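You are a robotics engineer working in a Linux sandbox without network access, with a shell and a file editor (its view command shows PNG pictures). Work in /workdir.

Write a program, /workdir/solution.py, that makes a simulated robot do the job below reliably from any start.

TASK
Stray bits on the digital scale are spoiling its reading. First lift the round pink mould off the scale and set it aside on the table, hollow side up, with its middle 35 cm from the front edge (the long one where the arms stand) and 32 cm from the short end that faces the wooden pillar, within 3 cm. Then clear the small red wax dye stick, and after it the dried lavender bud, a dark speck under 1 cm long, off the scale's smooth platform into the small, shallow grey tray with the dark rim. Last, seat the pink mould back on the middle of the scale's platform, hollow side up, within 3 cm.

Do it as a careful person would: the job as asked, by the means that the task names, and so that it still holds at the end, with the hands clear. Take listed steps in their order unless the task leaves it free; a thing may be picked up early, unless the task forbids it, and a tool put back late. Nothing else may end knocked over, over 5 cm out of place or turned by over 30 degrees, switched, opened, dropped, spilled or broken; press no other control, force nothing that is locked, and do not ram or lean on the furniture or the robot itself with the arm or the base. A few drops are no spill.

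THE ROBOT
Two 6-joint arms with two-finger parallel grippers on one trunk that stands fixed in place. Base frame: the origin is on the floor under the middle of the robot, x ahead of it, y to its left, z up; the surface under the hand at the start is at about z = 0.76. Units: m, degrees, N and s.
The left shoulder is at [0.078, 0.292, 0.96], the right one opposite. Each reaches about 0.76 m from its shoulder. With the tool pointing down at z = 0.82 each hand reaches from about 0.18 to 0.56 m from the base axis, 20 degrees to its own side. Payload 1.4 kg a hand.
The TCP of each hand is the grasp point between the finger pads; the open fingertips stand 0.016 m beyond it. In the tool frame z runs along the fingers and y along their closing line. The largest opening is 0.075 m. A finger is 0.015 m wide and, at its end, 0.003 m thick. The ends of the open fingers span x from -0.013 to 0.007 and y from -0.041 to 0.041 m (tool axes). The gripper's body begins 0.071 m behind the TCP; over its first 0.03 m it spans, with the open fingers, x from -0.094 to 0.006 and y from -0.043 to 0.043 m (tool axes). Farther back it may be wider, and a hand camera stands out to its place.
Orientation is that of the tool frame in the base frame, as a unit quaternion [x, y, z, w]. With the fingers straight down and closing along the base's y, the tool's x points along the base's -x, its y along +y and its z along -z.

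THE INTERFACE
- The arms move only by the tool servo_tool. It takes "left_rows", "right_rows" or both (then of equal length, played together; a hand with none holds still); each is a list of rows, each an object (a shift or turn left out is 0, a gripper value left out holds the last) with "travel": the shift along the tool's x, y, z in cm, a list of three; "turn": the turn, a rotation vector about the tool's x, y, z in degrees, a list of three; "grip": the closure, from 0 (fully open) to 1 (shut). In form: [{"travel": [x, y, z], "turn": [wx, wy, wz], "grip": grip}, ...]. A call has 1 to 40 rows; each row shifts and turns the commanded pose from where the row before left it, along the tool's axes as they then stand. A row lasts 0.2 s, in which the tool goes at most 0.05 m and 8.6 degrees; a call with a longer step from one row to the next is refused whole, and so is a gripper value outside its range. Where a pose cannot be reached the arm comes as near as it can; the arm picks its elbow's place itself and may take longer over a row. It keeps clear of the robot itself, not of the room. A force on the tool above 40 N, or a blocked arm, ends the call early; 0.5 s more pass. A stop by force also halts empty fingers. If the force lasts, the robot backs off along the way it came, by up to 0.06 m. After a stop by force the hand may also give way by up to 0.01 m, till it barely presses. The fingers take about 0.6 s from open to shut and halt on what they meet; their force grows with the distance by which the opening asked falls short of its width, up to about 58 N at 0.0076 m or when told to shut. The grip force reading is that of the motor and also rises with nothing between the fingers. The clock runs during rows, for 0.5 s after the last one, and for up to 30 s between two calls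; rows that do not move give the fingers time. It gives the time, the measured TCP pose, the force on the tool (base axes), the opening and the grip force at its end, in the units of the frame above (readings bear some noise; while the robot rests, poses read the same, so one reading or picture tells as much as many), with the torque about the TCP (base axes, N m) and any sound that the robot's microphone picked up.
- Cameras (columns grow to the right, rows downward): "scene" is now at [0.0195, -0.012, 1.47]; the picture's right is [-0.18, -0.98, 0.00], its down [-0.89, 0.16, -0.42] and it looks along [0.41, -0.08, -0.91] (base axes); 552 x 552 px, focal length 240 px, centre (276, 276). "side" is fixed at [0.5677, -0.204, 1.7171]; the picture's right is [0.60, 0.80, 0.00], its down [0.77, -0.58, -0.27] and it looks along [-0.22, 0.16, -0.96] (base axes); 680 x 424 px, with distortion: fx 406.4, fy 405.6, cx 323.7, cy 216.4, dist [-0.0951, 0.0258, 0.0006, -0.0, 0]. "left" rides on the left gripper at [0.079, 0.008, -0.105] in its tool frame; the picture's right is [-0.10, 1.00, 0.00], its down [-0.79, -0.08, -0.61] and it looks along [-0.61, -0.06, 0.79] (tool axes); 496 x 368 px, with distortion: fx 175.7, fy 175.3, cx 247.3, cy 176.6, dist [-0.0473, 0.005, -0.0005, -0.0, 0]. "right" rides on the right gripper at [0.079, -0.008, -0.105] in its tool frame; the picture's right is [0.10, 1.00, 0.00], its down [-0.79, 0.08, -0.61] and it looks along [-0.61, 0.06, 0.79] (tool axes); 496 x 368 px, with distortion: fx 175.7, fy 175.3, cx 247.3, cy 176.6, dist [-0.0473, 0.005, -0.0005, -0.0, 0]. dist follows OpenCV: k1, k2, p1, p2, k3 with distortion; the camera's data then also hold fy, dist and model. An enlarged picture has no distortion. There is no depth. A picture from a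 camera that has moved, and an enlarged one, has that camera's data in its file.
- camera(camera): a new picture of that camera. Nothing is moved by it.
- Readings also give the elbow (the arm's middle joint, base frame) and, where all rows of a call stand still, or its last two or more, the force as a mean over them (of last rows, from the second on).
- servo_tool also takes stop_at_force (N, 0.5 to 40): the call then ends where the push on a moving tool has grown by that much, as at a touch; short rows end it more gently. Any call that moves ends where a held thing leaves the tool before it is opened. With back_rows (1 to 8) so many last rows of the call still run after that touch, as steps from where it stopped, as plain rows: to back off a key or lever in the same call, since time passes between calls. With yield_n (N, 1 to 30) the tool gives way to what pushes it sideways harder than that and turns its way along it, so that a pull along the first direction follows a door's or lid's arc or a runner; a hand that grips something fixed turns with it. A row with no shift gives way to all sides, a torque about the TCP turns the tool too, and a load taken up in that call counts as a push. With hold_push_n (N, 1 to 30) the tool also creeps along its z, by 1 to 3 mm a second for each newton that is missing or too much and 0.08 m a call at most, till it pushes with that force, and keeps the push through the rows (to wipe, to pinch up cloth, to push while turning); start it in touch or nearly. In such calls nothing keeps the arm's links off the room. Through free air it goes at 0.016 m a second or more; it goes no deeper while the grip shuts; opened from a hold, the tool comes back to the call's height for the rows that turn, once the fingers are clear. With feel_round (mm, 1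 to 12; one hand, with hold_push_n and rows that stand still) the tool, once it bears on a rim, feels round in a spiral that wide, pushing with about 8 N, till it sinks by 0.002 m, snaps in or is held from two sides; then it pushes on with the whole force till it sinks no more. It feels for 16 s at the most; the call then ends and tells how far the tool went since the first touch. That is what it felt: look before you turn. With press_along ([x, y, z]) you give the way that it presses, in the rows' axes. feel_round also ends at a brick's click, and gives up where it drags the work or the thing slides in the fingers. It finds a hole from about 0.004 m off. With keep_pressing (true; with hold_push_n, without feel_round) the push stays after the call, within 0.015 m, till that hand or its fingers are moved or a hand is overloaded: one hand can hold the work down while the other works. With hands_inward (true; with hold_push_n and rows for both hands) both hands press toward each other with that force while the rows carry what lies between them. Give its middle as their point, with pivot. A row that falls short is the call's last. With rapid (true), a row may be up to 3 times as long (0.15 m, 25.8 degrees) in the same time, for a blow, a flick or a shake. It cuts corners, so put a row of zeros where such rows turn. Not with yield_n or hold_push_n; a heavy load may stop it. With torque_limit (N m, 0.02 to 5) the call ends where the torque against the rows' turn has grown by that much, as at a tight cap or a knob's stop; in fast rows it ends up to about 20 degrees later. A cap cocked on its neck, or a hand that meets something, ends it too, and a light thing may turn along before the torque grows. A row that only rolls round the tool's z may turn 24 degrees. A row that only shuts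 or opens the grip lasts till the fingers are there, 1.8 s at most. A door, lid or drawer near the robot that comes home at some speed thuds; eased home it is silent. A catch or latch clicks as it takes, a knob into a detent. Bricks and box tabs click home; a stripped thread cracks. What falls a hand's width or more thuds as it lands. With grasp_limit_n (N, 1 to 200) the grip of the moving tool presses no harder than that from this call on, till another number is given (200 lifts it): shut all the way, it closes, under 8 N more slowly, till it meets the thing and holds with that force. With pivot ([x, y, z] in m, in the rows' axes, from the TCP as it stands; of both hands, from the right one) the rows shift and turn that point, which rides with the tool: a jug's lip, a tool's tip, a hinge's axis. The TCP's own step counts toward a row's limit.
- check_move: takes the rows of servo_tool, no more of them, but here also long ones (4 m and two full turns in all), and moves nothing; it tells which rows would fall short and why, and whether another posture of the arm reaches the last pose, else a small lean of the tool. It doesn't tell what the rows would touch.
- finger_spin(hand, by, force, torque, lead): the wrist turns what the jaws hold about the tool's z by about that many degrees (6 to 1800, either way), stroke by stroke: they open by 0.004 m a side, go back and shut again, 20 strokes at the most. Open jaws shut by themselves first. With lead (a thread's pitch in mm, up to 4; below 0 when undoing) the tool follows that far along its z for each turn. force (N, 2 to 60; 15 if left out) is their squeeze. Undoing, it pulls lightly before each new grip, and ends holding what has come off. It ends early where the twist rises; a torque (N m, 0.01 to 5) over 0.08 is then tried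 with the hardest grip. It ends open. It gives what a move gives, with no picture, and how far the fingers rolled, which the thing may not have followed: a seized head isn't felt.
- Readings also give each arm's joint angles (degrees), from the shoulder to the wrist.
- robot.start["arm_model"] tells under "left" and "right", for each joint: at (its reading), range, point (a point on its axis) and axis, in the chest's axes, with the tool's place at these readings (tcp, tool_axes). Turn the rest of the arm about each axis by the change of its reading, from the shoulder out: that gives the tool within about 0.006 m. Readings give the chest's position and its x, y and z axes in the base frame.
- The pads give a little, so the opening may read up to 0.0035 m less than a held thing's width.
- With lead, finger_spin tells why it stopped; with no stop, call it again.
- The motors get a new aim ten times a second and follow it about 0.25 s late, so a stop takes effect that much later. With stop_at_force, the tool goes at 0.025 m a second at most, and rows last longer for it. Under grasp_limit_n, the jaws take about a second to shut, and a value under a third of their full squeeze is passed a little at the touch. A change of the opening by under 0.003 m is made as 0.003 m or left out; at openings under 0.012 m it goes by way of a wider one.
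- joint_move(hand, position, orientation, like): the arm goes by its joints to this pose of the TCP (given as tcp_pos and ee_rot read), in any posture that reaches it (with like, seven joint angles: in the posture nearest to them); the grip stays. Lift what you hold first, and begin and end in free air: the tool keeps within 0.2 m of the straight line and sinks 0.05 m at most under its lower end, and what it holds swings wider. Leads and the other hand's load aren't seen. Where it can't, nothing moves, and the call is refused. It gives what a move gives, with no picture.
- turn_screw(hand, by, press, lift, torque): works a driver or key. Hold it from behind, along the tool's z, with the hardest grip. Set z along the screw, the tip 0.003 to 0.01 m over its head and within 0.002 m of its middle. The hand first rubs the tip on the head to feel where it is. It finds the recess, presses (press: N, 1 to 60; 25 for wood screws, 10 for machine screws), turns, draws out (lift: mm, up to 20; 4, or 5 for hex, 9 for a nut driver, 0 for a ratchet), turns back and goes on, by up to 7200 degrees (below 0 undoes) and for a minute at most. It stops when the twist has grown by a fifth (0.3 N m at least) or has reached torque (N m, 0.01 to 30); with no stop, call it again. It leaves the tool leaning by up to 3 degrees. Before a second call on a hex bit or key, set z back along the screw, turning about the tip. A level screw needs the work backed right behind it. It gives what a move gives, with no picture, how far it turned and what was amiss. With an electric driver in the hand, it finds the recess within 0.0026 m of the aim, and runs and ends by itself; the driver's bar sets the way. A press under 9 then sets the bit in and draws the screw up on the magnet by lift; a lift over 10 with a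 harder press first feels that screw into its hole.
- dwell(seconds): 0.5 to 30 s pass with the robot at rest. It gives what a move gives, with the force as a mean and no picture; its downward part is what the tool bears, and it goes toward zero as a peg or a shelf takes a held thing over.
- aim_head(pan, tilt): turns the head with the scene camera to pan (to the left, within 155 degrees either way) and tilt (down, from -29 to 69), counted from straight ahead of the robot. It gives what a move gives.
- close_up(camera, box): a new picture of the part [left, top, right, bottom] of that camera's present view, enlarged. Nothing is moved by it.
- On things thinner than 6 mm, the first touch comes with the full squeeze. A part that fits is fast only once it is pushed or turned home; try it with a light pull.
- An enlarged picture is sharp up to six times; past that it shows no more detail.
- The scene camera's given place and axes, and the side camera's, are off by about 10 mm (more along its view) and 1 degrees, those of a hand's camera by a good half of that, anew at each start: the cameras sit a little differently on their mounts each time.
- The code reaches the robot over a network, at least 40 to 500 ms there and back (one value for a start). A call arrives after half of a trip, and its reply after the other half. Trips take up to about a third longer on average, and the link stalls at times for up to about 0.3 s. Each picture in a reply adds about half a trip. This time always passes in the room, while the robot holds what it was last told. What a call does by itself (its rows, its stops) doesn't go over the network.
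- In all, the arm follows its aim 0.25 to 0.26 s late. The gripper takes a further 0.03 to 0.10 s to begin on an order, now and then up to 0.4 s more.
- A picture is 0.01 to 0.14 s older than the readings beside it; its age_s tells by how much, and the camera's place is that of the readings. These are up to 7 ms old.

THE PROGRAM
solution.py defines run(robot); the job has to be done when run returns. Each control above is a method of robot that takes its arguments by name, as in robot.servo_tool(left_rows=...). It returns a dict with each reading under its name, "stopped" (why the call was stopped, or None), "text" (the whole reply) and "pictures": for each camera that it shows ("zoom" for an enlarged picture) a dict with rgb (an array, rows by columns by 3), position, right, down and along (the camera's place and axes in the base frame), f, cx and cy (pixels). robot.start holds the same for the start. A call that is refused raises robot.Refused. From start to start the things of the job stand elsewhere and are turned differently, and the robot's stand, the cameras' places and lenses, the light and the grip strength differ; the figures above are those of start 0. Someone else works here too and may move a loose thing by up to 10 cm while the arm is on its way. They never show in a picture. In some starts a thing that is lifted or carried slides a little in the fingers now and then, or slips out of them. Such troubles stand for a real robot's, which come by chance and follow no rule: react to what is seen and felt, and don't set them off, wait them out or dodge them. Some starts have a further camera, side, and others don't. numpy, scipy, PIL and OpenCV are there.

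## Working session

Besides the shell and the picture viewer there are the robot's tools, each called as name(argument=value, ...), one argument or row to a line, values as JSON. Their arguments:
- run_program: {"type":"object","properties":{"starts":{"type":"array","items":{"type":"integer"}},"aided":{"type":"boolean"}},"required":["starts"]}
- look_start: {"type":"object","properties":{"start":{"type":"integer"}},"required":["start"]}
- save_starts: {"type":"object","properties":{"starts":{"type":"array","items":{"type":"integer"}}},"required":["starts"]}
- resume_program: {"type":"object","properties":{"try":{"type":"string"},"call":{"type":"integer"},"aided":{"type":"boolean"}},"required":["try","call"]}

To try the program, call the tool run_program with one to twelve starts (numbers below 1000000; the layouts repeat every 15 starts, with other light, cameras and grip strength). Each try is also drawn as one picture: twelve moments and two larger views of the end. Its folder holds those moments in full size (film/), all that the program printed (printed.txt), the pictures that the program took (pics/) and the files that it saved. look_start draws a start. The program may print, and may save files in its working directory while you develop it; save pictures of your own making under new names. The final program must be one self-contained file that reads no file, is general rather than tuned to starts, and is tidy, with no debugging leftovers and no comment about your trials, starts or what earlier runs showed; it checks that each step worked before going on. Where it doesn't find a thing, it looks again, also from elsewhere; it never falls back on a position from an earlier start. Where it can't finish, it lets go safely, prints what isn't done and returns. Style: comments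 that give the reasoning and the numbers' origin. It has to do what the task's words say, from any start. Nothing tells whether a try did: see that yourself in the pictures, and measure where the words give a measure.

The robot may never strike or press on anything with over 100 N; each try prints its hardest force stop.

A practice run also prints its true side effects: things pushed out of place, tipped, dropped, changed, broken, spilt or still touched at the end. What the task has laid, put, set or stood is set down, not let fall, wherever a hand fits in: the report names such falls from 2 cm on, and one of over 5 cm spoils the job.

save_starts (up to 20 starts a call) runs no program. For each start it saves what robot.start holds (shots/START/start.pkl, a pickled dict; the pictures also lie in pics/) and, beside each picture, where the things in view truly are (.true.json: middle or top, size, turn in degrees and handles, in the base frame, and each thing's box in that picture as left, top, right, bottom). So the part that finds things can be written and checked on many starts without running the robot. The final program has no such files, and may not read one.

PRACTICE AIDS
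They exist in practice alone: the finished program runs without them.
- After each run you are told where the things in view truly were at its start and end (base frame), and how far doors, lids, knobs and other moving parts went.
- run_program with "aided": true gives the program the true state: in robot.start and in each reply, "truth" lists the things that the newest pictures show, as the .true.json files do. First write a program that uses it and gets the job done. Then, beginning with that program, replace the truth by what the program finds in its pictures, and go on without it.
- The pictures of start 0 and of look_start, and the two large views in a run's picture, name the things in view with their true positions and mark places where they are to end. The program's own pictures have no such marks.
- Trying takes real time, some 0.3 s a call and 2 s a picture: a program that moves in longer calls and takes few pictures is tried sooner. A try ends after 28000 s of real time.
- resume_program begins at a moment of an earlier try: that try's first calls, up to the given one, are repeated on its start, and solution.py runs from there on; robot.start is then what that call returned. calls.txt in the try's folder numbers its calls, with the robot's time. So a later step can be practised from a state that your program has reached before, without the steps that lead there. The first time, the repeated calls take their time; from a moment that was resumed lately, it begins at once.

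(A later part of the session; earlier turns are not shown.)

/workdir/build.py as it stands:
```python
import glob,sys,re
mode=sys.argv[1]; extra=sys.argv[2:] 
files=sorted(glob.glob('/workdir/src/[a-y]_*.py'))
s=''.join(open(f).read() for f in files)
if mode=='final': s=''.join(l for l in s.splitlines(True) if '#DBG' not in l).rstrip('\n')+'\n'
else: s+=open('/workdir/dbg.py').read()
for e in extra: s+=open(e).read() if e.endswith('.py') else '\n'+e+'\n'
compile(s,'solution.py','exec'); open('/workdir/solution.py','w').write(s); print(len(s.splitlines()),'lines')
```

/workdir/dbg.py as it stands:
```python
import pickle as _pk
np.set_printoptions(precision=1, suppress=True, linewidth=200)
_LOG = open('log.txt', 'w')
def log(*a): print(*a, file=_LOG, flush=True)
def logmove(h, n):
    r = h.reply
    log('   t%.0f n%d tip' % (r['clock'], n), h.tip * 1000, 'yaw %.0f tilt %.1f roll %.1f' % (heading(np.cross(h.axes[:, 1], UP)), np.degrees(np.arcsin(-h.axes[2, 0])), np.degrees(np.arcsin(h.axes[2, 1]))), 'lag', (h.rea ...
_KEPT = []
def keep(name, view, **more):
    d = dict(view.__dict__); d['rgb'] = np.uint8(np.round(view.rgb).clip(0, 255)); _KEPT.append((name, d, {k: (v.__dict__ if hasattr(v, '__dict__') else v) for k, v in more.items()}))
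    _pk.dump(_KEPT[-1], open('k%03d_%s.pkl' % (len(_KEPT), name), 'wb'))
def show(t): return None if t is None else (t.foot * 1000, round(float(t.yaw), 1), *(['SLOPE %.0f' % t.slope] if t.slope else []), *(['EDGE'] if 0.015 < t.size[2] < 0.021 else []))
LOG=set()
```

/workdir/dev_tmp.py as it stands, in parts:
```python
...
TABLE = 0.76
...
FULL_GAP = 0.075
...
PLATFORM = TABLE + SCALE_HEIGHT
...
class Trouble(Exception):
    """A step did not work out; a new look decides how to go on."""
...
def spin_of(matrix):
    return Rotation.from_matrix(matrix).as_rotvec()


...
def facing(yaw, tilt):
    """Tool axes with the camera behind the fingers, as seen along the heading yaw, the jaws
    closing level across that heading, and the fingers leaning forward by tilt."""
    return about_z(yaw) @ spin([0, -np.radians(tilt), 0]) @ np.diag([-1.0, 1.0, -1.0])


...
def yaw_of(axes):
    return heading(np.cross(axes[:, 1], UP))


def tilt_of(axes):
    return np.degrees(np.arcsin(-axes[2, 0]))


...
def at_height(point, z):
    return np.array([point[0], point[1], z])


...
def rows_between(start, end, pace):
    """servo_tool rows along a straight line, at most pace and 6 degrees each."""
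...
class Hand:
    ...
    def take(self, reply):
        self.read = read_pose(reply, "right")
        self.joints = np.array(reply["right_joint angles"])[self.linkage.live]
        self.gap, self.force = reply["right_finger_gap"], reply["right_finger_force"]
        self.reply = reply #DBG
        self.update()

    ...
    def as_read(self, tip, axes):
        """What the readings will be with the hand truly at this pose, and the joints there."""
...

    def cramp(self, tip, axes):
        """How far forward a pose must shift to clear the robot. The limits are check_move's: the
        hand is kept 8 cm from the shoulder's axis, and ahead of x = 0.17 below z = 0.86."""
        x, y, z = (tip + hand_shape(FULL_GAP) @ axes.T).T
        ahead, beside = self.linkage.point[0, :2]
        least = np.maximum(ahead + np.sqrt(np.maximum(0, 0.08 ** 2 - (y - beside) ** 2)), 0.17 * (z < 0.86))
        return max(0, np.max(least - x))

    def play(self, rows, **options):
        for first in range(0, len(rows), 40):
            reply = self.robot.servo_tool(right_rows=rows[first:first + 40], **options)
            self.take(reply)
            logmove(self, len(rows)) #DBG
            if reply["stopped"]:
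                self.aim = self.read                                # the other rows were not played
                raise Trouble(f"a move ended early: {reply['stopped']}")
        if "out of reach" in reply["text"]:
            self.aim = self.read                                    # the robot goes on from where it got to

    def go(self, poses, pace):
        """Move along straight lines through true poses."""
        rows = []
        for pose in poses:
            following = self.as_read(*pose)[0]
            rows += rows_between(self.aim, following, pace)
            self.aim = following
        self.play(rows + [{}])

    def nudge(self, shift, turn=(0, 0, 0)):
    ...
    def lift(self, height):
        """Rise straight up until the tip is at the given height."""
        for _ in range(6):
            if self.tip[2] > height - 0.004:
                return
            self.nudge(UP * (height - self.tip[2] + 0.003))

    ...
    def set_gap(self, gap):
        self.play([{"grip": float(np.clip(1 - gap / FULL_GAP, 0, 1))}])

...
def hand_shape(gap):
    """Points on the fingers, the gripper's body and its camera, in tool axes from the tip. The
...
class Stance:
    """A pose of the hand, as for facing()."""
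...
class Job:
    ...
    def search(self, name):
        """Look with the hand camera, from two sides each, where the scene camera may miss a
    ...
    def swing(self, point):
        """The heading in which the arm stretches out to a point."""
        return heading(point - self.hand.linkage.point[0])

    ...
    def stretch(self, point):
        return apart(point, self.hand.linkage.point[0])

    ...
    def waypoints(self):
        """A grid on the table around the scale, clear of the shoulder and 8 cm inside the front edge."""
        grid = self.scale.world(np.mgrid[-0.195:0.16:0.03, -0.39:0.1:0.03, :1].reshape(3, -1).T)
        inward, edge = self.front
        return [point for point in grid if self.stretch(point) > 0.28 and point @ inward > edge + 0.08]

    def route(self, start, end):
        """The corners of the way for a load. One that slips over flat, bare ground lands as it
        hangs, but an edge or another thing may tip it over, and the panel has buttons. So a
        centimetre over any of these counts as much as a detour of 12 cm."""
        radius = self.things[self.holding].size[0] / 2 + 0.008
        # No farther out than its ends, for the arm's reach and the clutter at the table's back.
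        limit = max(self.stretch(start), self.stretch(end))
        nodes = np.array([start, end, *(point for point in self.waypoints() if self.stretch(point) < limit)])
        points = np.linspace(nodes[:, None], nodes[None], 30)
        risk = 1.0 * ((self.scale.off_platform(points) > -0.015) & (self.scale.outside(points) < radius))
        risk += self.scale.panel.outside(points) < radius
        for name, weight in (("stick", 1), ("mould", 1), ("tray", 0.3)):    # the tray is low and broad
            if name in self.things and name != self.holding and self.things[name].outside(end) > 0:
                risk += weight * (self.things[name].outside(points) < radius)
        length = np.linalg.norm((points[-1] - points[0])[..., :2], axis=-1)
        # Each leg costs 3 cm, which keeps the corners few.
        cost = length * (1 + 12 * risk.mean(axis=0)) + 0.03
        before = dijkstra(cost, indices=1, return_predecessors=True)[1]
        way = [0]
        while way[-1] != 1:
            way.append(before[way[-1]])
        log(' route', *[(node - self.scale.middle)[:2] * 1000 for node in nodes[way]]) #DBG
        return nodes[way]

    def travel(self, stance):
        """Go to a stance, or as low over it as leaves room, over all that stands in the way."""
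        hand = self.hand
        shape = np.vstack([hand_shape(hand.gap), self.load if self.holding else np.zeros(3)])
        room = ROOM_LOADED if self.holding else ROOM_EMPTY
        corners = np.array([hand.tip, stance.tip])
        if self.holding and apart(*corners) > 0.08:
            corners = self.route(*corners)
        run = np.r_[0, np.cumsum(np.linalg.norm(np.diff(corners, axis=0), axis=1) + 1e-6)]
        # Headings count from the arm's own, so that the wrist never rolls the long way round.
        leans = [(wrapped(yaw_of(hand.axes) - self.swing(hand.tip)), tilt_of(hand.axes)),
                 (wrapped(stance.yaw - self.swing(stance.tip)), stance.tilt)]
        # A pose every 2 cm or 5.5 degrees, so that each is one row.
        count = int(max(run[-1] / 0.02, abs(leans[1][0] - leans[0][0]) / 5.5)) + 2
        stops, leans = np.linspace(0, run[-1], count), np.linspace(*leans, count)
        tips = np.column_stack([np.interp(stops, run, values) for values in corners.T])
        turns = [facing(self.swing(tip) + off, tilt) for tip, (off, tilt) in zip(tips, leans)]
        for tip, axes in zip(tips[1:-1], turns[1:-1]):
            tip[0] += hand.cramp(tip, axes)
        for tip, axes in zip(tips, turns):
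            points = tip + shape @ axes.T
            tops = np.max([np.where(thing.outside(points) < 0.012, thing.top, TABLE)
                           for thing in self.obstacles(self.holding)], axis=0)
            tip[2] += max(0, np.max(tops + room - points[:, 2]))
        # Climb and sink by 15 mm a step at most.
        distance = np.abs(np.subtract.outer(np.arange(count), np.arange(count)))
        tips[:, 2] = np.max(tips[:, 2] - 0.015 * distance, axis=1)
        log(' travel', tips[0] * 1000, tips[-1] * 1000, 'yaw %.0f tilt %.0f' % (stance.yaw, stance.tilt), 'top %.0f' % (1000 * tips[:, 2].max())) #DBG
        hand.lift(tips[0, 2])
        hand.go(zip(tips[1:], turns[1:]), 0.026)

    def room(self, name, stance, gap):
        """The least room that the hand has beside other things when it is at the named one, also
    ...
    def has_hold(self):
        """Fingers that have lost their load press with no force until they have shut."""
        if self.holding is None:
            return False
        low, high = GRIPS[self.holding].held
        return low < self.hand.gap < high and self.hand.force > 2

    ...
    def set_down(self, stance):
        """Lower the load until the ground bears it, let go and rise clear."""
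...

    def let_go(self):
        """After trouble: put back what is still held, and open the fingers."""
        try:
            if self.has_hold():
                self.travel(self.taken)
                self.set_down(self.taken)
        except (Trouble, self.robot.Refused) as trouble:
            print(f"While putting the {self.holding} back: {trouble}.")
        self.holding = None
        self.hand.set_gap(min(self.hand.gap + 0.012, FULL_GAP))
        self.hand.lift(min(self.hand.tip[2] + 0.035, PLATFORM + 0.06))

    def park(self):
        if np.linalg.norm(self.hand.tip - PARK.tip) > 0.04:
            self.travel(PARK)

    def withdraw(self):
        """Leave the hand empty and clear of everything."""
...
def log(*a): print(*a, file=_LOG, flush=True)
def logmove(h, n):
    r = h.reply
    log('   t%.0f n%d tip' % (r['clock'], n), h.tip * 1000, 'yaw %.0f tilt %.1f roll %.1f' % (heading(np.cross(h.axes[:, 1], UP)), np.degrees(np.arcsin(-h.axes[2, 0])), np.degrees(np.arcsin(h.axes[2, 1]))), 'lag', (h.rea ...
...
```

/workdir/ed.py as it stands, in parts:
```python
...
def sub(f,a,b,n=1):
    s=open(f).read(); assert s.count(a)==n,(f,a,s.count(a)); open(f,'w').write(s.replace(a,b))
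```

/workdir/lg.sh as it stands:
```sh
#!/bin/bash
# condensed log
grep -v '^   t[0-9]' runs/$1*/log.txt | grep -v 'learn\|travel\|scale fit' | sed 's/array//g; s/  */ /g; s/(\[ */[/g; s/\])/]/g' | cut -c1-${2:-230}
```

```bash
cd /workdir; cat ed.py; cat > /tmp/p1.py <<'E'
import sys; sys.path.insert(0,'/workdir')
from ed import *
sub(D,'''    def cramp(self, tip, axes):
        """How far forward a pose must shift to clear the robot. The limits are check_move's: the
        hand is kept 8 cm from the shoulder's axis, and ahead of x = 0.17 below z = 0.86."""
        x, y, z = (tip + hand_shape(FULL_GAP) @ axes.T).T
        ahead, beside = self.linkage.point[0, :2]
        least = np.maximum(ahead + np.sqrt(np.maximum(0, 0.08 ** 2 - (y - beside) ** 2)), 0.17 * (z < 0.86))
        return max(0, np.max(least - x))

    def play(self, rows, **options):
        for first in range(0, len(rows), 40):
            reply = self.robot.servo_tool(right_rows=rows[first:first + 40], **options)
            self.take(reply)
            logmove(self, len(rows)) #DBG
            if reply["stopped"]:
                self.aim = self.read                                # the other rows were not played
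                raise Trouble(f"a move ended early: {reply['stopped']}")
        if "out of reach" in reply["text"]:
            self.aim = self.read                                    # the robot goes on from where it got to

    def go(self, poses, pace):
        """Move along straight lines through true poses."""
        rows = []
        for pose in poses:
            following = self.as_read(*pose)[0]
            rows += rows_between(self.aim, following, pace)
            self.aim = following
        self.play(rows + [{}])
''','''    def cramp(self, tip, axes, berth=0.0):
        """How far forward a pose must shift to clear the robot by berth. The limits are
        check_move's, which goes by the readings: the hand is kept 8 cm from the shoulder's axis,
        and ahead of x = 0.17 below z = 0.86."""
        tip, axes = self.as_read(tip, axes)[0]
        x, y, z = (tip + hand_shape(FULL_GAP) @ axes.T).T
        ahead, beside = self.linkage.point[0, :2]
        least = np.maximum(ahead + np.sqrt(np.maximum(0, 0.08 ** 2 - (y - beside) ** 2)), 0.17 * (z < 0.86))
        return max(0, np.max(least + berth - x))

    def play(self, rows, **options):
        for first in range(0, len(rows), 40):
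            reply = self.robot.servo_tool(right_rows=rows[first:first + 40], **options)
            self.take(reply)
            logmove(self, len(rows)) #DBG
            if reply["stopped"]:
                self.aim = self.read                                # the other rows were not played
                raise Trouble(f"a move ended early: {reply['stopped']}")
            if "out of reach" in reply["text"]:
                self.aim = self.read                                # nor are those after one that falls short
                return

    def go(self, poses, pace):
        """Move along straight lines through true poses. Returns whether the hand has got to the
        last, to within twice the 12 mm and 4 degrees that it may lag."""
        rows = []
        for pose in poses:
            goal = self.as_read(*pose)[0]
            rows += rows_between(self.aim, goal, pace)
            self.aim = goal
        self.play(rows + [{}])
        turn = np.degrees(np.linalg.norm(spin_of(goal[1] @ self.read[1].T)))
        log('  went, off by %.0f mm %.1f deg' % (1000 * np.linalg.norm(goal[0] - self.read[0]), turn)) #DBG
        return np.linalg.norm(goal[0] - self.read[0]) < 0.024 and turn < 8
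''')
sub(J,'''        nodes = np.array([start, end, *(point for point in self.waypoints() if self.stretch(point) < limit)])
''','''        nodes = np.array([start, end, *(point for point in self.waypoints() if self.stretch(point) < limit)])
        for node in nodes[2:]:
            node[0] += self.hand.cramp(node, facing(self.swing(node), tilt_of(self.hand.axes)), berth)
''')
sub(J,'def route(self, start, end):','def route(self, start, end, berth):')
sub(J,'''    def travel(self, stance):
        """Go to a stance, or as low over it as leaves room, over all that stands in the way."""
        hand = self.hand''','''    def way(self, stance, berth):
        """Tips and tool axes from where the hand is to a stance, or to as low over it as leaves
        room. They lead over all that stands in the way, and past the robot by berth."""
        hand = self.hand''')
sub(J,'corners = self.route(*corners)','corners = self.route(*corners, berth)')
sub(J,'tip[0] += hand.cramp(tip, axes)','tip[0] += hand.cramp(tip, axes, berth)')
sub(J,'''        hand.lift(tips[0, 2])
        hand.go(zip(tips[1:], turns[1:]), 0.026)
''','''        return tips, turns

    def travel(self, stance):
        """The robot ends a move where the arm would come too near its body. The rest of the way
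        is then planned anew, with a wider berth."""
        for berth in (0.003, 0.02, 0.04):
            tips, turns = self.way(stance, berth)
            self.hand.lift(tips[0, 2])
            if self.hand.go(zip(tips[1:], turns[1:]), 0.026):
                return
        raise Trouble("the arm does not get to its place")
''')
sub(J,'''    def let_go(self):
        """After trouble: put back what is still held, and open the fingers."""
        try:
            if self.has_hold():
                self.travel(self.taken)
                self.set_down(self.taken)
        except (Trouble, self.robot.Refused) as trouble:
            print(f"While putting the {self.holding} back: {trouble}.")
        self.holding = None
        self.hand.set_gap(min(self.hand.gap + 0.012, FULL_GAP))
        self.hand.lift(min(self.hand.tip[2] + 0.035, PLATFORM + 0.06))
''','''    def let_go(self):
        """After trouble: put back what is still held, or failing that set it down where the hand
        has got to, and open the fingers."""
        hand = self.hand
        for back in (True, False):
            try:
                if self.has_hold():
                    here = Stance(at_height(hand.tip, TABLE), yaw_of(hand.axes), tilt_of(hand.axes))
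                    if back:
                        self.travel(self.taken)
                    self.set_down(self.taken if back else here)
            except (Trouble, self.robot.Refused) as trouble:
                print(f"While putting the {self.holding} down: {trouble}.")
        self.holding = None
        hand.set_gap(min(hand.gap + 0.012, FULL_GAP))
        hand.lift(min(hand.tip[2] + 0.035, PLATFORM + 0.06))
''')
E
python /tmp/p1.py; python build.py dev
python - <<'E'
import re,glob,numpy as np
# lag at the ends of travels in earlier logs
L=[]
for f in glob.glob('/workdir/runs/0[23]*/log.txt'):
    lines=open(f).read().splitlines()
    for i,l in enumerate(lines):
        if l.startswith(' travel'):
            m=re.search(r'yaw (-?\d+) tilt (-?\d+) top',l); 
            if not m: continue
            yaw,tilt=map(float,m.groups())
            nums=re.findall(r'\[([^\]]*)\]',l); goal=np.array(nums[1].split(),float)
            for k in lines[i+1:i+9]:
                mm=re.match(r'\s+t\d+ n(\d+) tip \[([^\]]*)\] yaw (-?\d+) tilt (\S+) roll (\S+) lag \[([^\]]*)\]',k)
                if not mm: break
                tip=np.array(mm[2].split(),float)
                if np.linalg.norm(tip[:2]-goal[:2])<15 and abs((float(mm[3])-yaw+180)%360-180)<12:
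                    L.append((np.linalg.norm(np.array(mm[6].split(),float)),np.linalg.norm([(float(mm[3])-yaw+180)%360-180,float(mm[4])-tilt,float(mm[5])]))); break
L=np.array(L); print(len(L)); print(np.percentile(L,[50,90,99,100],axis=0))
E
```

```text
A,B,C,D,J,M=['/workdir/src/'+x for x in ('a_base.py','b_see.py','c_see2.py','d_arm.py','e_job.py','y_main.py')]
def sub(f,a,b,n=1):
    s=open(f).read(); assert s.count(a)==n,(f,a,s.count(a)); open(f,'w').write(s.replace(a,b))
1910 lines
1139
[[ 3.78153408  0.72111026]
 [ 7.26718652  1.3921089 ]
 [12.55493089  4.07071429]
 [17.43100686 10.00249969]]
```

```bash
cd /workdir; python - <<'E'
import re,glob,numpy as np
for f in sorted(glob.glob('/workdir/runs/0[23]*/log.txt')):
    lines=open(f).read().splitlines()
    for i,l in enumerate(lines):
        if l.startswith(' travel'):
            m=re.search(r'yaw (-?\d+) tilt (-?\d+) top',l); 
            if not m: continue
            yaw,tilt=map(float,m.groups())
            nums=re.findall(r'\[([^\]]*)\]',l); goal=np.array(nums[1].split(),float)
            best=None
            for k in lines[i+1:i+9]:
                mm=re.match(r'\s+t\d+ n(\d+) tip \[([^\]]*)\] yaw (-?\d+) tilt (\S+) roll (\S+) lag \[([^\]]*)\]',k)
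                if not mm: break
                tip=np.array(mm[2].split(),float)
                if np.linalg.norm(tip[:2]-goal[:2])<15:
                    a=np.linalg.norm([(float(mm[3])-yaw+180)%360-180,float(mm[4])-tilt,float(mm[5])])
                    if best is None or a<best[0]: best=(a,k)
            if best and best[0]>4: print(f[14:28],'%.1f'%best[0],l[:110],'|',best[1][:100])
E
```

```text
039_start66/lo 7.0  travel [361.6 153.6 825.6] [493.4 -74.9 784.7] yaw 27 tilt 21 top 826 |    t76 n1 tip [494.5 -70.6 769.4] yaw 34 tilt 21.5 roll -0.2 lag [-4.7  3.6  9.3] el 88 Fz 1.0 gap 7
```

run_program(
  starts=[66,6,21,36],
  aided=true,
)

```text
start 66: the program ran to its end; ended at 293 s after 180 calls; force stops 0; side effects: none; picture: runs/040_start66/film.png
truly, at the start (base frame, m): seven-petal silicone mould middle [0.35, 0.158, 0.812], turned -90.0 degrees; white desk top top [0.34, -0.2, 0.76], turned -90.0 degrees; wax dye stick middle [0.375, 0.063, 0.807], turned -90.0 degrees; small weighing tray top [0.381, -0.177, 0.763], turned -140.0 degrees; scale platform top [0.35, 0.118, 0.801], turned -90.0 degrees; digital scale middle [0.35, 0.102, 0.78], turned 0.0 degrees; small weighing tray middle [0.381, -0.177, 0.766], turned -140.0 degrees; scale power button middle [0.406, 0.005, 0.784], slid to -0.0 (shut 0.0, open 0.002); tare button middle [0.3, 0.004, 0.783], slid to -0.0 (shut 0.0, open 0.002); steel tray middle [0.575, 0.235, 0.769], turned -90.0 degrees; blue hand fan rotor middle [0.609, -0.165, 0.803], turned to 0.0 degrees (shut 0.0, open 360.0); large fresh five-petal wax flower middle [0.6, 0.285, 0.778], turned -90.0 degrees; blue hand fan middle [0.611, -0.204, 0.792], turned -87.0 degrees; five-petal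 silicone mould middle [0.6, 0.285, 0.777], turned -90.0 degrees; small five-petal silicone mould middle [0.609, -0.308, 0.798], turned -90.0 degrees; wax rose middle [0.5, 0.415, 0.775], turned -90.0 degrees
truly, at the end (base frame, m): seven-petal silicone mould middle [0.355, 0.125, 0.812], turned -88.0 degrees; white desk top top [0.34, -0.2, 0.76], turned -90.0 degrees; wax dye stick middle [0.388, -0.178, 0.77], turned -159.0 degrees; small weighing tray top [0.377, -0.18, 0.763], turned -138.0 degrees; dried lavender bud middle [0.345, -0.171, 0.765], turned -50.0 degrees; scale platform top [0.351, 0.118, 0.801], turned -90.0 degrees; wax rose middle [0.5, 0.415, 0.775], turned -90.0 degrees; wax blossom middle [0.435, 0.661, 0.767], turned -95.0 degrees; wax pumpkin middle [0.432, 0.699, 0.771], turned -102.0 degrees; wax star middle [0.486, 0.656, 0.765], turned -93.0 degrees; small weighing tray middle [0.377, -0.18, 0.766], turned -138.0 degrees; drawer key middle [0.622, 0.465, 0.762], turned -70.0 degrees; wax bear middle [0.538, 0.662, 0.77], turned -79.0 degrees; wax medallion middle [0.487, 0.71, 0.766], turned -99.0 degrees; wax daisy middle [0.436, 0.741, 0.765], turned -84.0 degrees; large fresh five-petal wax flower middle [0.6, 0.285, 0.778], turned -90.0 degrees
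truly, parts that move: scale power button slides from 0 (shut) to 2 (open) mm: -0 at the start, -0 to -0 on the way, -0 at the end; tare button slides from 0 (shut) to 2 (open) mm: -0 at the start, -0 to -0 on the way, -0 at the end; blue hand fan rotor turns from 0 (shut) to 360 (open) degrees: 0 at the start, 0 to 0 on the way, 0 at the end; black hand fan rotor turns from 0 (shut) to 360 (open) degrees: 0 at the start, 0 to 0 on the way, 0 at the end; black hand fan button slides from 0 (shut) to 2 (open) mm: -0 at the start, -0 to -0 on the way, -0 at the end
All is done.

start 6: the program ran to its end; ended at 276 s after 176 calls; force stops 0; side effects: none; picture: runs/040_start6/film.png
truly, at the start (base frame, m): seven-petal silicone mould middle [0.35, 0.158, 0.812], turned -90.0 degrees; white desk top top [0.34, -0.2, 0.76], turned -90.0 degrees; wax dye stick middle [0.375, 0.063, 0.807], turned -90.0 degrees; small weighing tray top [0.381, -0.177, 0.763], turned -140.0 degrees; scale platform top [0.35, 0.118, 0.801], turned -90.0 degrees; digital scale middle [0.35, 0.102, 0.78], turned 0.0 degrees; small weighing tray middle [0.381, -0.177, 0.766], turned -140.0 degrees; tare button middle [0.3, 0.004, 0.783], slid to -0.0 (shut 0.0, open 0.002); scale power button middle [0.406, 0.005, 0.784], slid to -0.0 (shut 0.0, open 0.002); blue hand fan rotor middle [0.609, -0.165, 0.803], turned to 0.0 degrees (shut 0.0, open 360.0); blue hand fan middle [0.611, -0.204, 0.792], turned -87.0 degrees; steel tray middle [0.575, 0.235, 0.769], turned -90.0 degrees; black hand fan rotor middle [0.662, -0.159, 0.844], turned to 0.0 degrees (shut 0.0, open 360.0); black hand fan button middle [0.652, -0.202, 0.829], slid to -0.0 (shut 0.0, open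 0.002); black hand fan middle [0.651, -0.208, 0.831], turned -103.0 degrees; modelling tool middle [0.619, -0.029, 0.77], turned -84.0 degrees
truly, at the end (base frame, m): seven-petal silicone mould middle [0.353, 0.118, 0.812], turned -92.0 degrees; white desk top top [0.34, -0.2, 0.76], turned -90.0 degrees; wax dye stick middle [0.387, -0.183, 0.77], turned -148.0 degrees; small weighing tray top [0.376, -0.18, 0.763], turned -139.0 degrees; dried lavender bud middle [0.345, -0.171, 0.765], turned 133.0 degrees; scale platform top [0.35, 0.118, 0.801], turned -90.0 degrees; wax rose middle [0.5, 0.415, 0.775], turned -90.0 degrees; wax blossom middle [0.435, 0.661, 0.767], turned -95.0 degrees; wax pumpkin middle [0.432, 0.699, 0.771], turned -102.0 degrees; wax star middle [0.486, 0.656, 0.765], turned -93.0 degrees; small weighing tray middle [0.376, -0.18, 0.766], turned -139.0 degrees; drawer key middle [0.622, 0.465, 0.762], turned -70.0 degrees; wax bear middle [0.538, 0.662, 0.77], turned -79.0 degrees; wax medallion middle [0.487, 0.71, 0.766], turned -99.0 degrees; wax daisy middle [0.436, 0.741, 0.765], turned -84.0 degrees; large fresh five-petal wax flower middle [0.6, 0.285, 0.778], turned -90.0 degrees
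truly, parts that move: tare button slides from 0 (shut) to 2 (open) mm: -0 at the start, -0 to -0 on the way, -0 at the end; scale power button slides from 0 (shut) to 2 (open) mm: -0 at the start, -0 to -0 on the way, -0 at the end; blue hand fan rotor turns from 0 (shut) to 360 (open) degrees: 0 at the start, 0 to 0 on the way, 0 at the end; black hand fan rotor turns from 0 (shut) to 360 (open) degrees: 0 at the start, 0 to 0 on the way, 0 at the end; black hand fan button slides from 0 (shut) to 2 (open) mm: -0 at the start, -0 to -0 on the way, -0 at the end
All is done.

start 21: the program ran to its end; ended at 264 s after 176 calls; force stops 0; side effects: none; picture: runs/040_start21/film.png
truly, at the start (base frame, m): seven-petal silicone mould middle [0.35, 0.158, 0.812], turned -90.0 degrees; white desk top top [0.34, -0.2, 0.76], turned -90.0 degrees; wax dye stick middle [0.375, 0.063, 0.807], turned -90.0 degrees; small weighing tray top [0.381, -0.177, 0.763], turned -140.0 degrees; scale platform top [0.35, 0.118, 0.801], turned -90.0 degrees; digital scale middle [0.35, 0.102, 0.78], turned 0.0 degrees; small weighing tray middle [0.381, -0.177, 0.766], turned -140.0 degrees; tare button middle [0.3, 0.004, 0.783], slid to -0.0 (shut 0.0, open 0.002); scale power button middle [0.406, 0.005, 0.784], slid to -0.0 (shut 0.0, open 0.002); blue hand fan rotor middle [0.609, -0.165, 0.803], turned to 0.0 degrees (shut 0.0, open 360.0); blue hand fan middle [0.611, -0.204, 0.792], turned -87.0 degrees; small five-petal silicone mould middle [0.609, -0.308, 0.798], turned -90.0 degrees; stick box middle [0.609, -0.277, 0.775], turned -90.0 degrees; slotted basket middle [0.631, -0.238, 0.795], turned -90.0 degrees; black hand fan middle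 [0.651, -0.208, 0.831], turned -103.0 degrees; black hand fan rotor middle [0.662, -0.159, 0.844], turned to 0.0 degrees (shut 0.0, open 360.0)
truly, at the end (base frame, m): seven-petal silicone mould middle [0.354, 0.12, 0.812], turned -92.0 degrees; white desk top top [0.34, -0.2, 0.76], turned -90.0 degrees; wax dye stick middle [0.385, -0.188, 0.77], turned -140.0 degrees; small weighing tray top [0.378, -0.182, 0.763], turned -139.0 degrees; dried lavender bud middle [0.363, -0.146, 0.765], turned 134.0 degrees; scale platform top [0.351, 0.118, 0.801], turned -90.0 degrees; wax rose middle [0.5, 0.415, 0.775], turned -90.0 degrees; wax blossom middle [0.435, 0.661, 0.767], turned -95.0 degrees; wax star middle [0.486, 0.656, 0.765], turned -93.0 degrees; wax pumpkin middle [0.432, 0.699, 0.771], turned -102.0 degrees; drawer key middle [0.622, 0.465, 0.762], turned -70.0 degrees; wax bear middle [0.538, 0.662, 0.77], turned -79.0 degrees; wax medallion middle [0.487, 0.71, 0.766], turned -99.0 degrees; small weighing tray middle [0.378, -0.182, 0.766], turned -139.0 degrees; wax daisy middle [0.436, 0.741, 0.765], turned -84.0 degrees; large fresh five-petal wax flower middle [0.6, 0.285, 0.778], turned -90.0 degrees
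truly, parts that move: tare button slides from 0 (shut) to 2 (open) mm: -0 at the start, -0 to -0 on the way, -0 at the end; scale power button slides from 0 (shut) to 2 (open) mm: -0 at the start, -0 to -0 on the way, -0 at the end; blue hand fan rotor turns from 0 (shut) to 360 (open) degrees: 0 at the start, 0 to 0 on the way, 0 at the end; black hand fan rotor turns from 0 (shut) to 360 (open) degrees: 0 at the start, 0 to 0 on the way, 0 at the end; black hand fan button slides from 0 (shut) to 2 (open) mm: -0 at the start, -0 to -0 on the way, -0 at the end
All is done.

start 36: the program ran to its end; ended at 460 s after 314 calls; force stops 0; side effects: none; picture: runs/040_start36/film.png
truly, at the start (base frame, m): seven-petal silicone mould middle [0.35, 0.158, 0.812], turned -90.0 degrees; white desk top top [0.34, -0.2, 0.76], turned -90.0 degrees; wax dye stick middle [0.375, 0.063, 0.807], turned -90.0 degrees; small weighing tray top [0.381, -0.177, 0.763], turned -140.0 degrees; scale platform top [0.35, 0.118, 0.801], turned -90.0 degrees; digital scale middle [0.35, 0.102, 0.78], turned 0.0 degrees; small weighing tray middle [0.381, -0.177, 0.766], turned -140.0 degrees; tare button middle [0.3, 0.004, 0.783], slid to -0.0 (shut 0.0, open 0.002); scale power button middle [0.406, 0.005, 0.784], slid to -0.0 (shut 0.0, open 0.002); blue hand fan rotor middle [0.609, -0.165, 0.803], turned to 0.0 degrees (shut 0.0, open 360.0); blue hand fan middle [0.611, -0.204, 0.792], turned -87.0 degrees; steel tray middle [0.575, 0.235, 0.769], turned -90.0 degrees; black hand fan rotor middle [0.662, -0.159, 0.844], turned to 0.0 degrees (shut 0.0, open 360.0); black hand fan middle [0.651, -0.208, 0.831], turned -103.0 degrees; large fresh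 five-petal wax flower middle [0.6, 0.285, 0.778], turned -90.0 degrees; modelling tool middle [0.619, -0.029, 0.77], turned -84.0 degrees
truly, at the end (base frame, m): seven-petal silicone mould middle [0.353, 0.117, 0.812], turned 154.0 degrees; white desk top top [0.34, -0.2, 0.76], turned -90.0 degrees; wax dye stick middle [0.396, -0.186, 0.77], turned -122.0 degrees; small weighing tray top [0.391, -0.186, 0.763], turned -130.0 degrees; dried lavender bud middle [0.406, -0.224, 0.765], turned -39.0 degrees; scale platform top [0.35, 0.119, 0.801], turned -90.0 degrees; wax rose middle [0.5, 0.415, 0.775], turned -90.0 degrees; wax blossom middle [0.435, 0.661, 0.767], turned -95.0 degrees; wax pumpkin middle [0.432, 0.699, 0.771], turned -102.0 degrees; wax star middle [0.486, 0.656, 0.765], turned -93.0 degrees; small weighing tray middle [0.391, -0.186, 0.766], turned -130.0 degrees; drawer key middle [0.622, 0.465, 0.762], turned -70.0 degrees; wax bear middle [0.538, 0.662, 0.77], turned -79.0 degrees; wax medallion middle [0.487, 0.71, 0.766], turned -99.0 degrees; wax daisy middle [0.436, 0.741, 0.765], turned -84.0 degrees; large fresh five-petal wax flower middle [0.6, 0.285, 0.778], turned -90.0 degrees
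truly, parts that move: tare button slides from 0 (shut) to 2 (open) mm: -0 at the start, -0 to -0 on the way, -0 at the end; scale power button slides from 0 (shut) to 2 (open) mm: -0 at the start, -0 to -0 on the way, -0 at the end; blue hand fan rotor turns from 0 (shut) to 360 (open) degrees: 0 at the start, 0 to 0 on the way, 0 at the end; black hand fan rotor turns from 0 (shut) to 360 (open) degrees: 0 at the start, 0 to 0 on the way, 0 at the end; black hand fan button slides from 0 (shut) to 2 (open) mm: -0 at the start, -0 to -0 on the way, -0 at the end
Looking again, as the mould is not where it was.
All is done.
```

```bash
cd /workdir; for s in 66 6 21 36; do echo == $s; grep -h 'route\|out of reach' runs/040_start$s/log.txt | sed 's/  */ /g' | cut -c1-200; grep -h 'went' runs/040_start$s/log.txt | awk '{if($4>m)m=$4; if($6>a)a=$6} END{print "max off",m,a}'; done; ./lg.sh 040_start36 200 | grep -v 'went\|neighbour' | head -90
```

```text
== 66
 route [-4.3 36.8] [ 135.5 -107.9] [ 128.1 -191.4]
 route [ 16.8 -56.7] [-109.7 -49.1] [-109.5 -109.1] [-102.7 -169.1] [ 33.4 -291.5]
 route [-43.1 -55.5] [-112.8 -79.2] [ -13.6 -288.6] [ 2.6 -283.3]
 route [ 124.4 -193.4] [ 137.1 -166.8] [-3.4 -4.6]
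max off 13 1.6
== 6
 route [-5.8 37.4] [14.9 11.6] [ 135.5 -107.9] [ 125.6 -193.8]
 route [ 15. -55.8] [-110.8 -49.1] [-110.2 -169.1] [ 33.4 -291.2]
 route [-42. -56.8] [-111.5 -49. ] [ -74.3 -168.8] [ -4.5 -273.4]
 route [ 121.5 -195.8] [ 135.4 -168.2] [-3.5 -5.3]
max off 11 1.4
== 21
 route [-5.7 38.4] [14.9 11.6] [ 135.7 -107.7] [ 128.2 -193.6]
 route [ 14.7 -54.9] [-111.7 -49.3] [-110.8 -169.3] [ 34.2 -291. ]
 route [-42.7 -56.1] [-104.5 -79.1] [ -74. -168.9] [ 15.1 -257.7]
 route [ 122.4 -196.5] [ 137.1 -166.8] [-3.5 -5.3]
max off 10 1.5
== 36
 route [-6.1 37.6] [15. 11.5] [134.9 -78.6] [ 128.3 -193.6]
 route [ 23.8 -23.7] [ 32.9 -292.5]
 route [-43.1 -56.9] [-105. -78.5] [ -45.1 -258.5] [ 0.5 -283.5]
 route [ 121.5 -196.6] [ 135.2 -138.3] [ 45.1 -48.4] [-3.4 -5.4]
 route [ -4.6 -278.8] [ -15. -258.5] [ 101.7 -230.3]
 route [ 106.2 -227.6] [ 134.9 -138.6] [ 45. -48.5] [-3.3 -5.4]
max off 11 1.6
gain right [100.6 103.3 106.3]
gain scene [ 98.7 97.9 100.9]
scale 148 [329.3 134.7 792. ] -0.057315414409768874
SURVEY {'tray': ([358.3, -160.2, 760. ], -50.7), 'mould': ([330. , 174.7, 801. ], 0.0), 'stick': ([355.7, 79.3, 801. ], 0.0), 'bud': ([289.2, 83.8, 801. ], 87.3)} marks 0 
tips [ 6.9 0.7 -6.1] [ 0.1 -0. 0.1] 0.45
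edge 403 (np.float64(-90.0), [0., -360., 0.])
edge 0 (np.float64(-180.0), [-140., -0., 0.])
edge 4 (np.float64(-180.0), [-32., 0., 0.])
edge 247 (np.float64(-180.0), [-218., -0., 0.])
SPOT from scale [ 132. -191.3 -41. ]
== set the mould aside
 choose mould cost 3 [453.9 -61. 766. ] yaw 31 3
 choose mould cost 18 [327.8 170.9 807. ] yaw 60 21
 inspect mould ([326.4, 175.9, 803.7], 0.0) was ([330. , 174.7, 801. ], 0.0)
 inspect mould ([324.7, 174.5, 802.1], 0.0) was ([326.8, 176.9, 801. ], 0.0)
 inspect mould ([326.7, 176.7, 800.4], 0.0) was ([325.1, 175.2, 801. ], 0.0)
 choose mould cost 0 [457.6 -58.8 766. ] yaw 31 21
 route [-6.1 37.6] [15. 11.5] [134.9 -78.6] [ 128.3 -193.6]
 set down [-1.1 -1.8 7. ]
SURVEY {'tray': ([358.1, -160.7, 760. ], -50.6), 'mould': ([458.1, -59.4, 760. ], 0.0), 'stick': ([359.9, 109.1, 801. ], 173.6), 'bud': ([289.1, 83.8, 801. ], 88.1)} marks 0 
== clear the stick into the tray
 choose stick cost 27 [ 360.8 -156.2 765. ] yaw -51 0
 choose stick cost 16 [354.3 109.7 803. ] yaw 354 12
 inspect stick ([360.4, 110.9, 799.1], 173.6) was ([359.9, 109.1, 801. ], 173.6)
 inspect stick ([358.6, 110.7, 801.1], 174.0) was ([359.8, 110.9, 801. ], 173.6)
 choose stick cost 27 [ 362.2 -157.8 765. ] yaw -51 12
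 route [ 23.8 -23.7] [ 32.9 -292.5]
 inspect tray ([362.4, -163.2, 760. ], -48.0) was ([358.1, -160.7, 760. ], -50.6)
 choose stick cost 27 [ 366.4 -160.1 765. ] yaw -48 12
 set down [ 0.6 -0.1 -1.8]
SURVEY {'tray': ([358. , -160.8, 760. ], -50.2), 'mould': ([458.3, -59.3, 760. ], 0.0), 'stick': ([364.3, -163.8, 763. ], 132.3), 'bud': ([289.2, 83.8, 801. ], 87.7)} marks 0 
== clear the bud into the tray
 choose bud cost 2 [288.9 78. 801. ] yaw 88 3
 inspect bud ([287.8, 83.8, 801. ], 89.0) was ([289.2, 83.8, 801. ], 87.7)
 inspect bud ([286.9, 83. , 801. ], 88.5) was ([287.8, 83.8, 801. ], 89.0)
 inspect bud ([286.7, 85.4, 801. ], 90.1) was ([286.9, 83. , 801. ], 88.5)
 bud miss [ 2. -0.1 -0.3]
 choose bud cost 108 [ 329.9 -148.8 763. ] yaw 130 3
 route [-43.1 -56.9] [-105. -78.5] [ -45.1 -258.5] [ 0.5 -283.5]
 inspect tray ([364.4, -168.6, 760. ], -50.3) was ([358. , -160.8, 760. ], -50.2)
 inspect stick ([364.8, -166.9, 761.5], 132.7) was ([364.3, -163.8, 763. ], 132.3)
 choose bud cost 133 [ 375.3 -209.9 763. ] yaw 130 3
 set down [2.4 1.1 0.8]
SURVEY {'tray': ([354.7, -164.6, 760. ], -52.3), 'mould': ([458.1, -59.2, 760. ], 0.0), 'stick': ([363.6, -164.8, 763. ], 135.2), 'bud': ([373.6, -203.4, 763. ], 129.7)} marks 0 LOST {'bud'}
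 align ([361.7, -171.4, 760. ], -51.3) known ([354.7, -164.6, 760. ], -52.3)
 search bud None
 search bud ([363.7, -204.4, 763. ], 136.5)
== seat the mould on the scale
 choose mould cost 12 [326.1 129.4 807. ] yaw 58 12
 choose mould cost 0 [452.7 -62.5 766. ] yaw 31 12
 inspect mould ([459.9, -57.8, 757.7], 0.0) was ([458.1, -59.2, 760. ], 0.0)
 inspect mould ([456.8, -58.8, 755.9], 0.0) was ([459.1, -58.3, 760. ], 0.0)
 inspect mould ([456.3, -58.6, 760.3], 0.0) was ([454.3, -60.3, 760. ], 0.0)
 choose mould cost 0 [326.1 129.4 807. ] yaw 58 12
 route [ 121.5 -196.6] [ 135.2 -138.3] [ 45.1 -48.4] [-3.4 -5.4]
 set down [ 0.1 -0. -1.3]
SURVEY {'tray': ([355.1, -164.4, 760. ], -52.6), 'mould': ([329.9, 135.1, 801. ], 58.2), 'stick': ([363.5, -164.8, 763. ], 135.1), 'bud': ([363.7, -204.4, 763. ], 136.5)} marks 0 LOST {'mould', 'bud'}
 search mould None
 search mould None
 search mould ([327.8, -139. , 767.9], 131.5, 'SLOPE 11')
 choose mould cost 12 [326.1 129.4 807. ] yaw 58 12
 choose mould cost 36 [ 323.7 -134.5 774.6] yaw 312 12
 inspect mould ([328. , -138. , 766.4], 128.0, 'SLOPE 21') was ([327.9, -139.3, 768.6], 131.5, 'SLOPE 11')
 inspect mould ([327.4, -138.1, 767.1], 126.9, 'SLOPE 11') was ([325.6, -135.4, 770.7], 128.0, 'SLOPE 21')
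 inspect mould ([323.1, -134.8, 766.3], -48.5, 'SLOPE 78') was ([328.3, -139.1, 765.6], 126.9, 'SLOPE 11')
TROUBLE the mould is not where it was
SURVEY {'tray': ([355.1, -164.4, 760. ], -52.6), 'mould': ([323.7, -138.1, 763. ], 0.0), 'stick': ([372. , -188.2, 763. ], 138.5), 'bud': ([363.7, -204.4, 763. ], 136.5)} marks 0 LOST {'bud', 'tray'}
 choose mould cost 12 [326.2 130.3 807. ] yaw 58 12
 choose mould cost 57 [ 317.5 -136.6 769. ] yaw -13 12
 inspect mould ([322.8, -139.4, 771.3], 107.0, 'SLOPE 12') was ([323.7, -138.1, 763. ], 0.0)
 choose mould cost 25 [ 323. -133.6 775.1] yaw 287 12
 inspect mould ([324.2, -140.2, 768.2], 144.5, 'SLOPE 13') was ([324.8, -139.7, 769.1], 107.0, 'SLOPE 12')
 choose mould cost 53 [ 328.4 -143.6 775.6] yaw 136 12
 inspect mould ([323.2, -142.9, 767.9], 129.8, 'SLOPE 12') was ([323.8, -139.2, 769.6], 144.5, 'SLOPE 13')
 inspect mould ([323.4, -142.1, 767.9], 129.3, 'SLOPE 12') was ([324.1, -143.6, 769.4], 129.8, 'SLOPE 12')
 choose mould cost 107 [ 325. -146.8 772.4] yaw 113 12
 inspect mould ([323.1, -140.5, 768.2], 131.2, 'SLOPE 12') was ([322.5, -140.9, 766.4], 129.3, 'SLOPE 12')
 inspect mould ([322.3, -140.7, 768.1], 129.8, 'SLOPE 12') was ([323.4, -141.1, 769.1], 131.2, 'SLOPE 12')
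 inspect mould ([321.5, -139.9, 767.7], 128.7, 'SLOPE 13') was ([322.9, -141.9, 769.5], 129.8, 'SLOPE 12')
 choose mould cost 12 [431.3 -94.6 766. ] yaw 29 24
 route [ -4.6 -278.8] [ -15. -258.5] [ 101.7 -230.3]
 set down [ 0.6 0.2 -1.5]
SURVEY {'tray': ([368.8, -168.8, 760. ], -41.3), 'mould': ([441.2, -90.4, 760. ], 0.0), 'stick': ([376.6, -170.8, 763. ], 147.6), 'bud': ([363.7, -204.4, 763. ], 136.5)} marks 0 LOST {'bud'}
 choose mould cost 12 [326.2 130.3 807. ] yaw 58 12
 choose mould cost 0 [435.6 -93.5 766. ] yaw 29 12
 inspect mould ([443.7, -88.9, 759.5], 0.0) was ([441.2, -90.4, 760. ], 0.0)
 inspect mould ([441.6, -89.7, 760.9], 0.0) was ([443.5, -89.1, 760. ], 0.0)
 inspect mould ([440.9, -89.7, 760.8], 0.0) was ([442.2, -89.3, 760. ], 0.0)
 choose mould cost 0 [326.2 130.3 807. ] yaw 58 12
 route [ 106.2 -227.6] [ 134.9 -138.6] [ 45. -48.5] [-3.3 -5.4]
```

```bash
cd /workdir; awk '/== seat the mould/,/search mould None/' runs/040_start36/log.txt | sed 's/array//g; s/  */ /g; s/(\[ */[/g; s/\])/]/g' | cut -c1-240 | grep -v 'learn' | tail -48; ls runs/040_start36/film; ls runs/040_start36/*.pkl | sed -n 28,44p
```

```text
 t197 n12 tip [433.8 -75.5 818.1] yaw 31 tilt 12.1 roll 0.3 lag [-0.1 -1.7 1.1] el 81 Fz 0.1 gap 12.3 0.0 
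 went, off by 2 mm 0.4 deg
 t199 n1 tip [434.1 -75.9 818.4] yaw 31 tilt 12.2 roll 0.4 lag [ 0.2 -2.1 1.4] el 81 Fz 1.0 gap 75.0 0.0 
 inspect mould ([459.9, -57.8, 757.7], 0.0) was ([458.1, -59.2, 760. ], 0.0)
 t200 n2 tip [436.4 -73.6 807.9] yaw 31 tilt 12.2 roll 0.2 lag [ 2.4 -1.4 4. ] el 81 Fz 1.0 gap 75.0 0.0 
 t201 n1 tip [437.3 -71.5 801.1] yaw 31 tilt 12.7 roll -0.1 lag [4.3 0.4 5.7] el 82 Fz 0.8 gap 75.0 0.1 
 t202 n1 tip [435.2 -73. 795.6] yaw 31 tilt 12.5 roll 0.1 lag [ 3.8 -0.1 5.2] el 83 Fz 2.4 gap 75.0 0.1 
 t203 n1 tip [433.9 -73.6 791.2] yaw 31 tilt 12.0 roll -0.0 lag [ 2.8 -0.7 3.7] el 83 Fz 1.1 gap 75.0 0.0 
 inspect mould ([456.8, -58.8, 755.9], 0.0) was ([459.1, -58.3, 760. ], 0.0)
 t204 n2 tip [433.3 -73.4 783.5] yaw 31 tilt 12.1 roll 0.1 lag [4.8 0.5 6.7] el 84 Fz 1.4 gap 75.0 0.0 
 t205 n1 tip [430.5 -74.3 774.3] yaw 31 tilt 11.8 roll 0.0 lag [4.1 0.7 5.1] el 85 Fz -0.3 gap 75.0 0.0 
 t206 n1 tip [429.9 -74.4 771. ] yaw 31 tilt 11.8 roll 0.0 lag [3.8 1. 5. ] el 86 Fz 1.5 gap 75.0 0.0 
 t207 n1 tip [429.2 -75. 765.5] yaw 31 tilt 11.9 roll -0.1 lag [3.1 0.8 2.4] el 86 Fz 0.1 gap 75.0 0.1 
 inspect mould ([456.3, -58.6, 760.3], 0.0) was ([454.3, -60.3, 760. ], 0.0)
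 t208 n1 tip [431.6 -73.5 764.5] yaw 31 tilt 11.9 roll -0.2 lag [ 0.4 -0.8 1.4] el 85 Fz 0.5 gap 75.0 0.1 
 t209 n1 tip [437.9 -69.5 765.5] yaw 31 tilt 12.0 roll -0.2 lag [ 1.5 -0.1 2.3] el 83 Fz 1.2 gap 75.0 0.0 
 t210 n1 tip [442.7 -67. 765.2] yaw 31 tilt 12.0 roll -0.2 lag [ 1.2 -0.7 2. ] el 81 Fz 0.1 gap 75.0 0.0 
 t211 n1 tip [448.2 -63.6 765.6] yaw 31 tilt 12.0 roll -0.2 lag [ 1.6 -0.5 2.5] el 78 Fz 0.6 gap 75.0 0.0 
 t212 n1 tip [450.8 -62.1 765.2] yaw 31 tilt 12.0 roll -0.2 lag [ 1.6 -0.8 2.1] el 77 Fz 0.2 gap 75.0 0.1 
 t212 n1 tip [450.9 -61.9 765.4] yaw 31 tilt 11.8 roll -0.2 lag [ 1.7 -0.5 2.3] el 76 Fz 1.2 gap 72.6 15.9 
 choose mould cost 0 [326.1 129.4 807. ] yaw 58 12
 route [ 121.5 -196.6] [ 135.2 -138.3] [ 45.1 -48.4] [-3.4 -5.4]
 travel [450.9 -61.9 785.5] [326.1 129.4 826.5] yaw 58 tilt 12 top 827
 t215 n3 tip [445. -65.4 772.3] yaw 31 tilt 9.9 roll -0.1 lag [ -4.4 -4. -14. ] el 75 Fz -3.7 gap 72.4 16.9 
 t216 n2 tip [445.6 -65. 789. ] yaw 31 tilt 9.9 roll -0.1 lag [ -4.1 -3.8 -13.4] el 74 Fz -3.6 gap 72.4 17.6 
 t220 n15 tip [327.3 127.6 826.6] yaw 58 tilt 11.6 roll 0.3 lag [ 1.2 -1.8 -0.1] el 47 Fz -2.3 gap 72.4 16.8 
 went, off by 2 mm 0.5 deg
 t221 n1 tip [327.8 129.9 820.4] yaw 58 tilt 12.1 roll 0.2 lag [ 2.5 -0.5 3.7] el 48 Fz 1.0 gap 72.4 17.7 
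 t222 n1 tip [326.6 127.3 810.5] yaw 58 tilt 11.6 roll 0.2 lag [ 2.5 -2.7 0.5] el 50 Fz -0.3 gap 72.4 16.3 
 t222 n1 tip [326.1 129.3 806.6] yaw 58 tilt 12.1 roll 0.1 lag [ 2.3 -1.8 -0.4] el 51 Fz -0.9 gap 72.4 16.6 
 t223 n1 tip [326.2 129.4 805.7] yaw 58 tilt 12.1 roll 0.1 lag [ 2.4 -1.8 1.7] el 51 Fz 2.9 gap 72.4 16.8 
 t224 n1 tip [326.2 129.5 805.4] yaw 58 tilt 12.1 roll 0.1 lag [ 2.4 -1.7 4.5] el 51 Fz 3.8 gap 72.4 16.4 
 t225 n1 tip [326.2 129.4 805.2] yaw 58 tilt 12.1 roll 0.1 lag [ 2.4 -1.7 7.3] el 51 Fz 5.2 gap 72.4 16.3 
 t226 n1 tip [326.2 129.4 805.7] yaw 58 tilt 12.1 roll 0.1 lag [ 2.4 -1.8 0.2] el 51 Fz 0.8 gap 72.4 16.3 
 set down [ 0.1 -0. -1.3]
 t226 n1 tip [326.2 129.5 805.6] yaw 58 tilt 12.1 roll 0.1 lag [ 2.4 -1.7 0.1] el 51 Fz 0.6 gap 72.4 16.0 
 t228 n3 tip [312.1 107.9 809.3] yaw 58 tilt 10.7 roll 0.0 lag [ -0.2 -4.3 -12. ] el 62 Fz -1.3 gap 72.4 16.6 
 t229 n4 tip [312.7 107.6 837.4] yaw 58 tilt 10.5 roll 0.2 lag [ -0. -5.1 -14.5] el 58 Fz -3.6 gap 72.4 16.6 
 travel [312.7 107.6 858. ] [ 205. -450. 915.] yaw -30 tilt 0 top 915
 t230 n3 tip [314.5 110.1 863.9] yaw 58 tilt 10.9 roll 0.1 lag [ 1.3 -3.2 -11.7] el 52 Fz -2.7 gap 72.4 16.1 
 t238 n32 tip [ 206.5 -450.7 913.3] yaw -30 tilt 0.2 roll -0.1 lag [ 1.5 -0.7 -1.6] el 117 Fz -2.1 gap 72.4 16.6 
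 went, off by 2 mm 0.2 deg
SURVEY {'tray': ([355.1, -164.4, 760. ], -52.6), 'mould': ([329.9, 135.1, 801. ], 58.2), 'stick': ([363.5, -164.8, 763. ], 135.1), 'bud': ([363.7, -204.4, 763. ], 136.5)} marks 0 LOST {'mould', 'bud'}
 travel [ 206.5 -450.7 913.3] [320.5 152.8 861. ] yaw 118 tilt 21 top 913
 t250 n44 tip [312.6 91.3 867.6] yaw 111 tilt 18.9 roll -0.5 lag [ -8.6 -61.4 5.3] el 71 Fz -0.9 gap 75.0 0.1 
 t252 n44 tip [324.8 150.9 864.7] yaw 118 tilt 20.8 roll -0.5 lag [ 4.2 -2. 3.7] el 40 Fz -1.3 gap 75.0 0.0 
 went, off by 6 mm 0.8 deg
 search mould None
00_0s.png
01_15s.png
02_39s.png
03_64s.png
04_97s.png
05_122s.png
06_152s.png
07_192s.png
08_241s.png
09_305s.png
10_385s.png
11_460s.png
runs/040_start36/k028_search.pkl
runs/040_start36/k029_mould.pkl
runs/040_start36/k030_mould.pkl
runs/040_start36/k031_mould.pkl
runs/040_start36/k032_wide.pkl
runs/040_start36/k033_close.pkl
runs/040_start36/k034_trayz.pkl
runs/040_start36/k035_search.pkl
runs/040_start36/k036_search.pkl
runs/040_start36/k037_search.pkl
runs/040_start36/k038_mould.pkl
runs/040_start36/k039_around.pkl
runs/040_start36/k040_mould.pkl
runs/040_start36/k041_around.pkl
runs/040_start36/k042_mould.pkl
runs/040_start36/k043_wide.pkl
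runs/040_start36/k044_close.pkl
```

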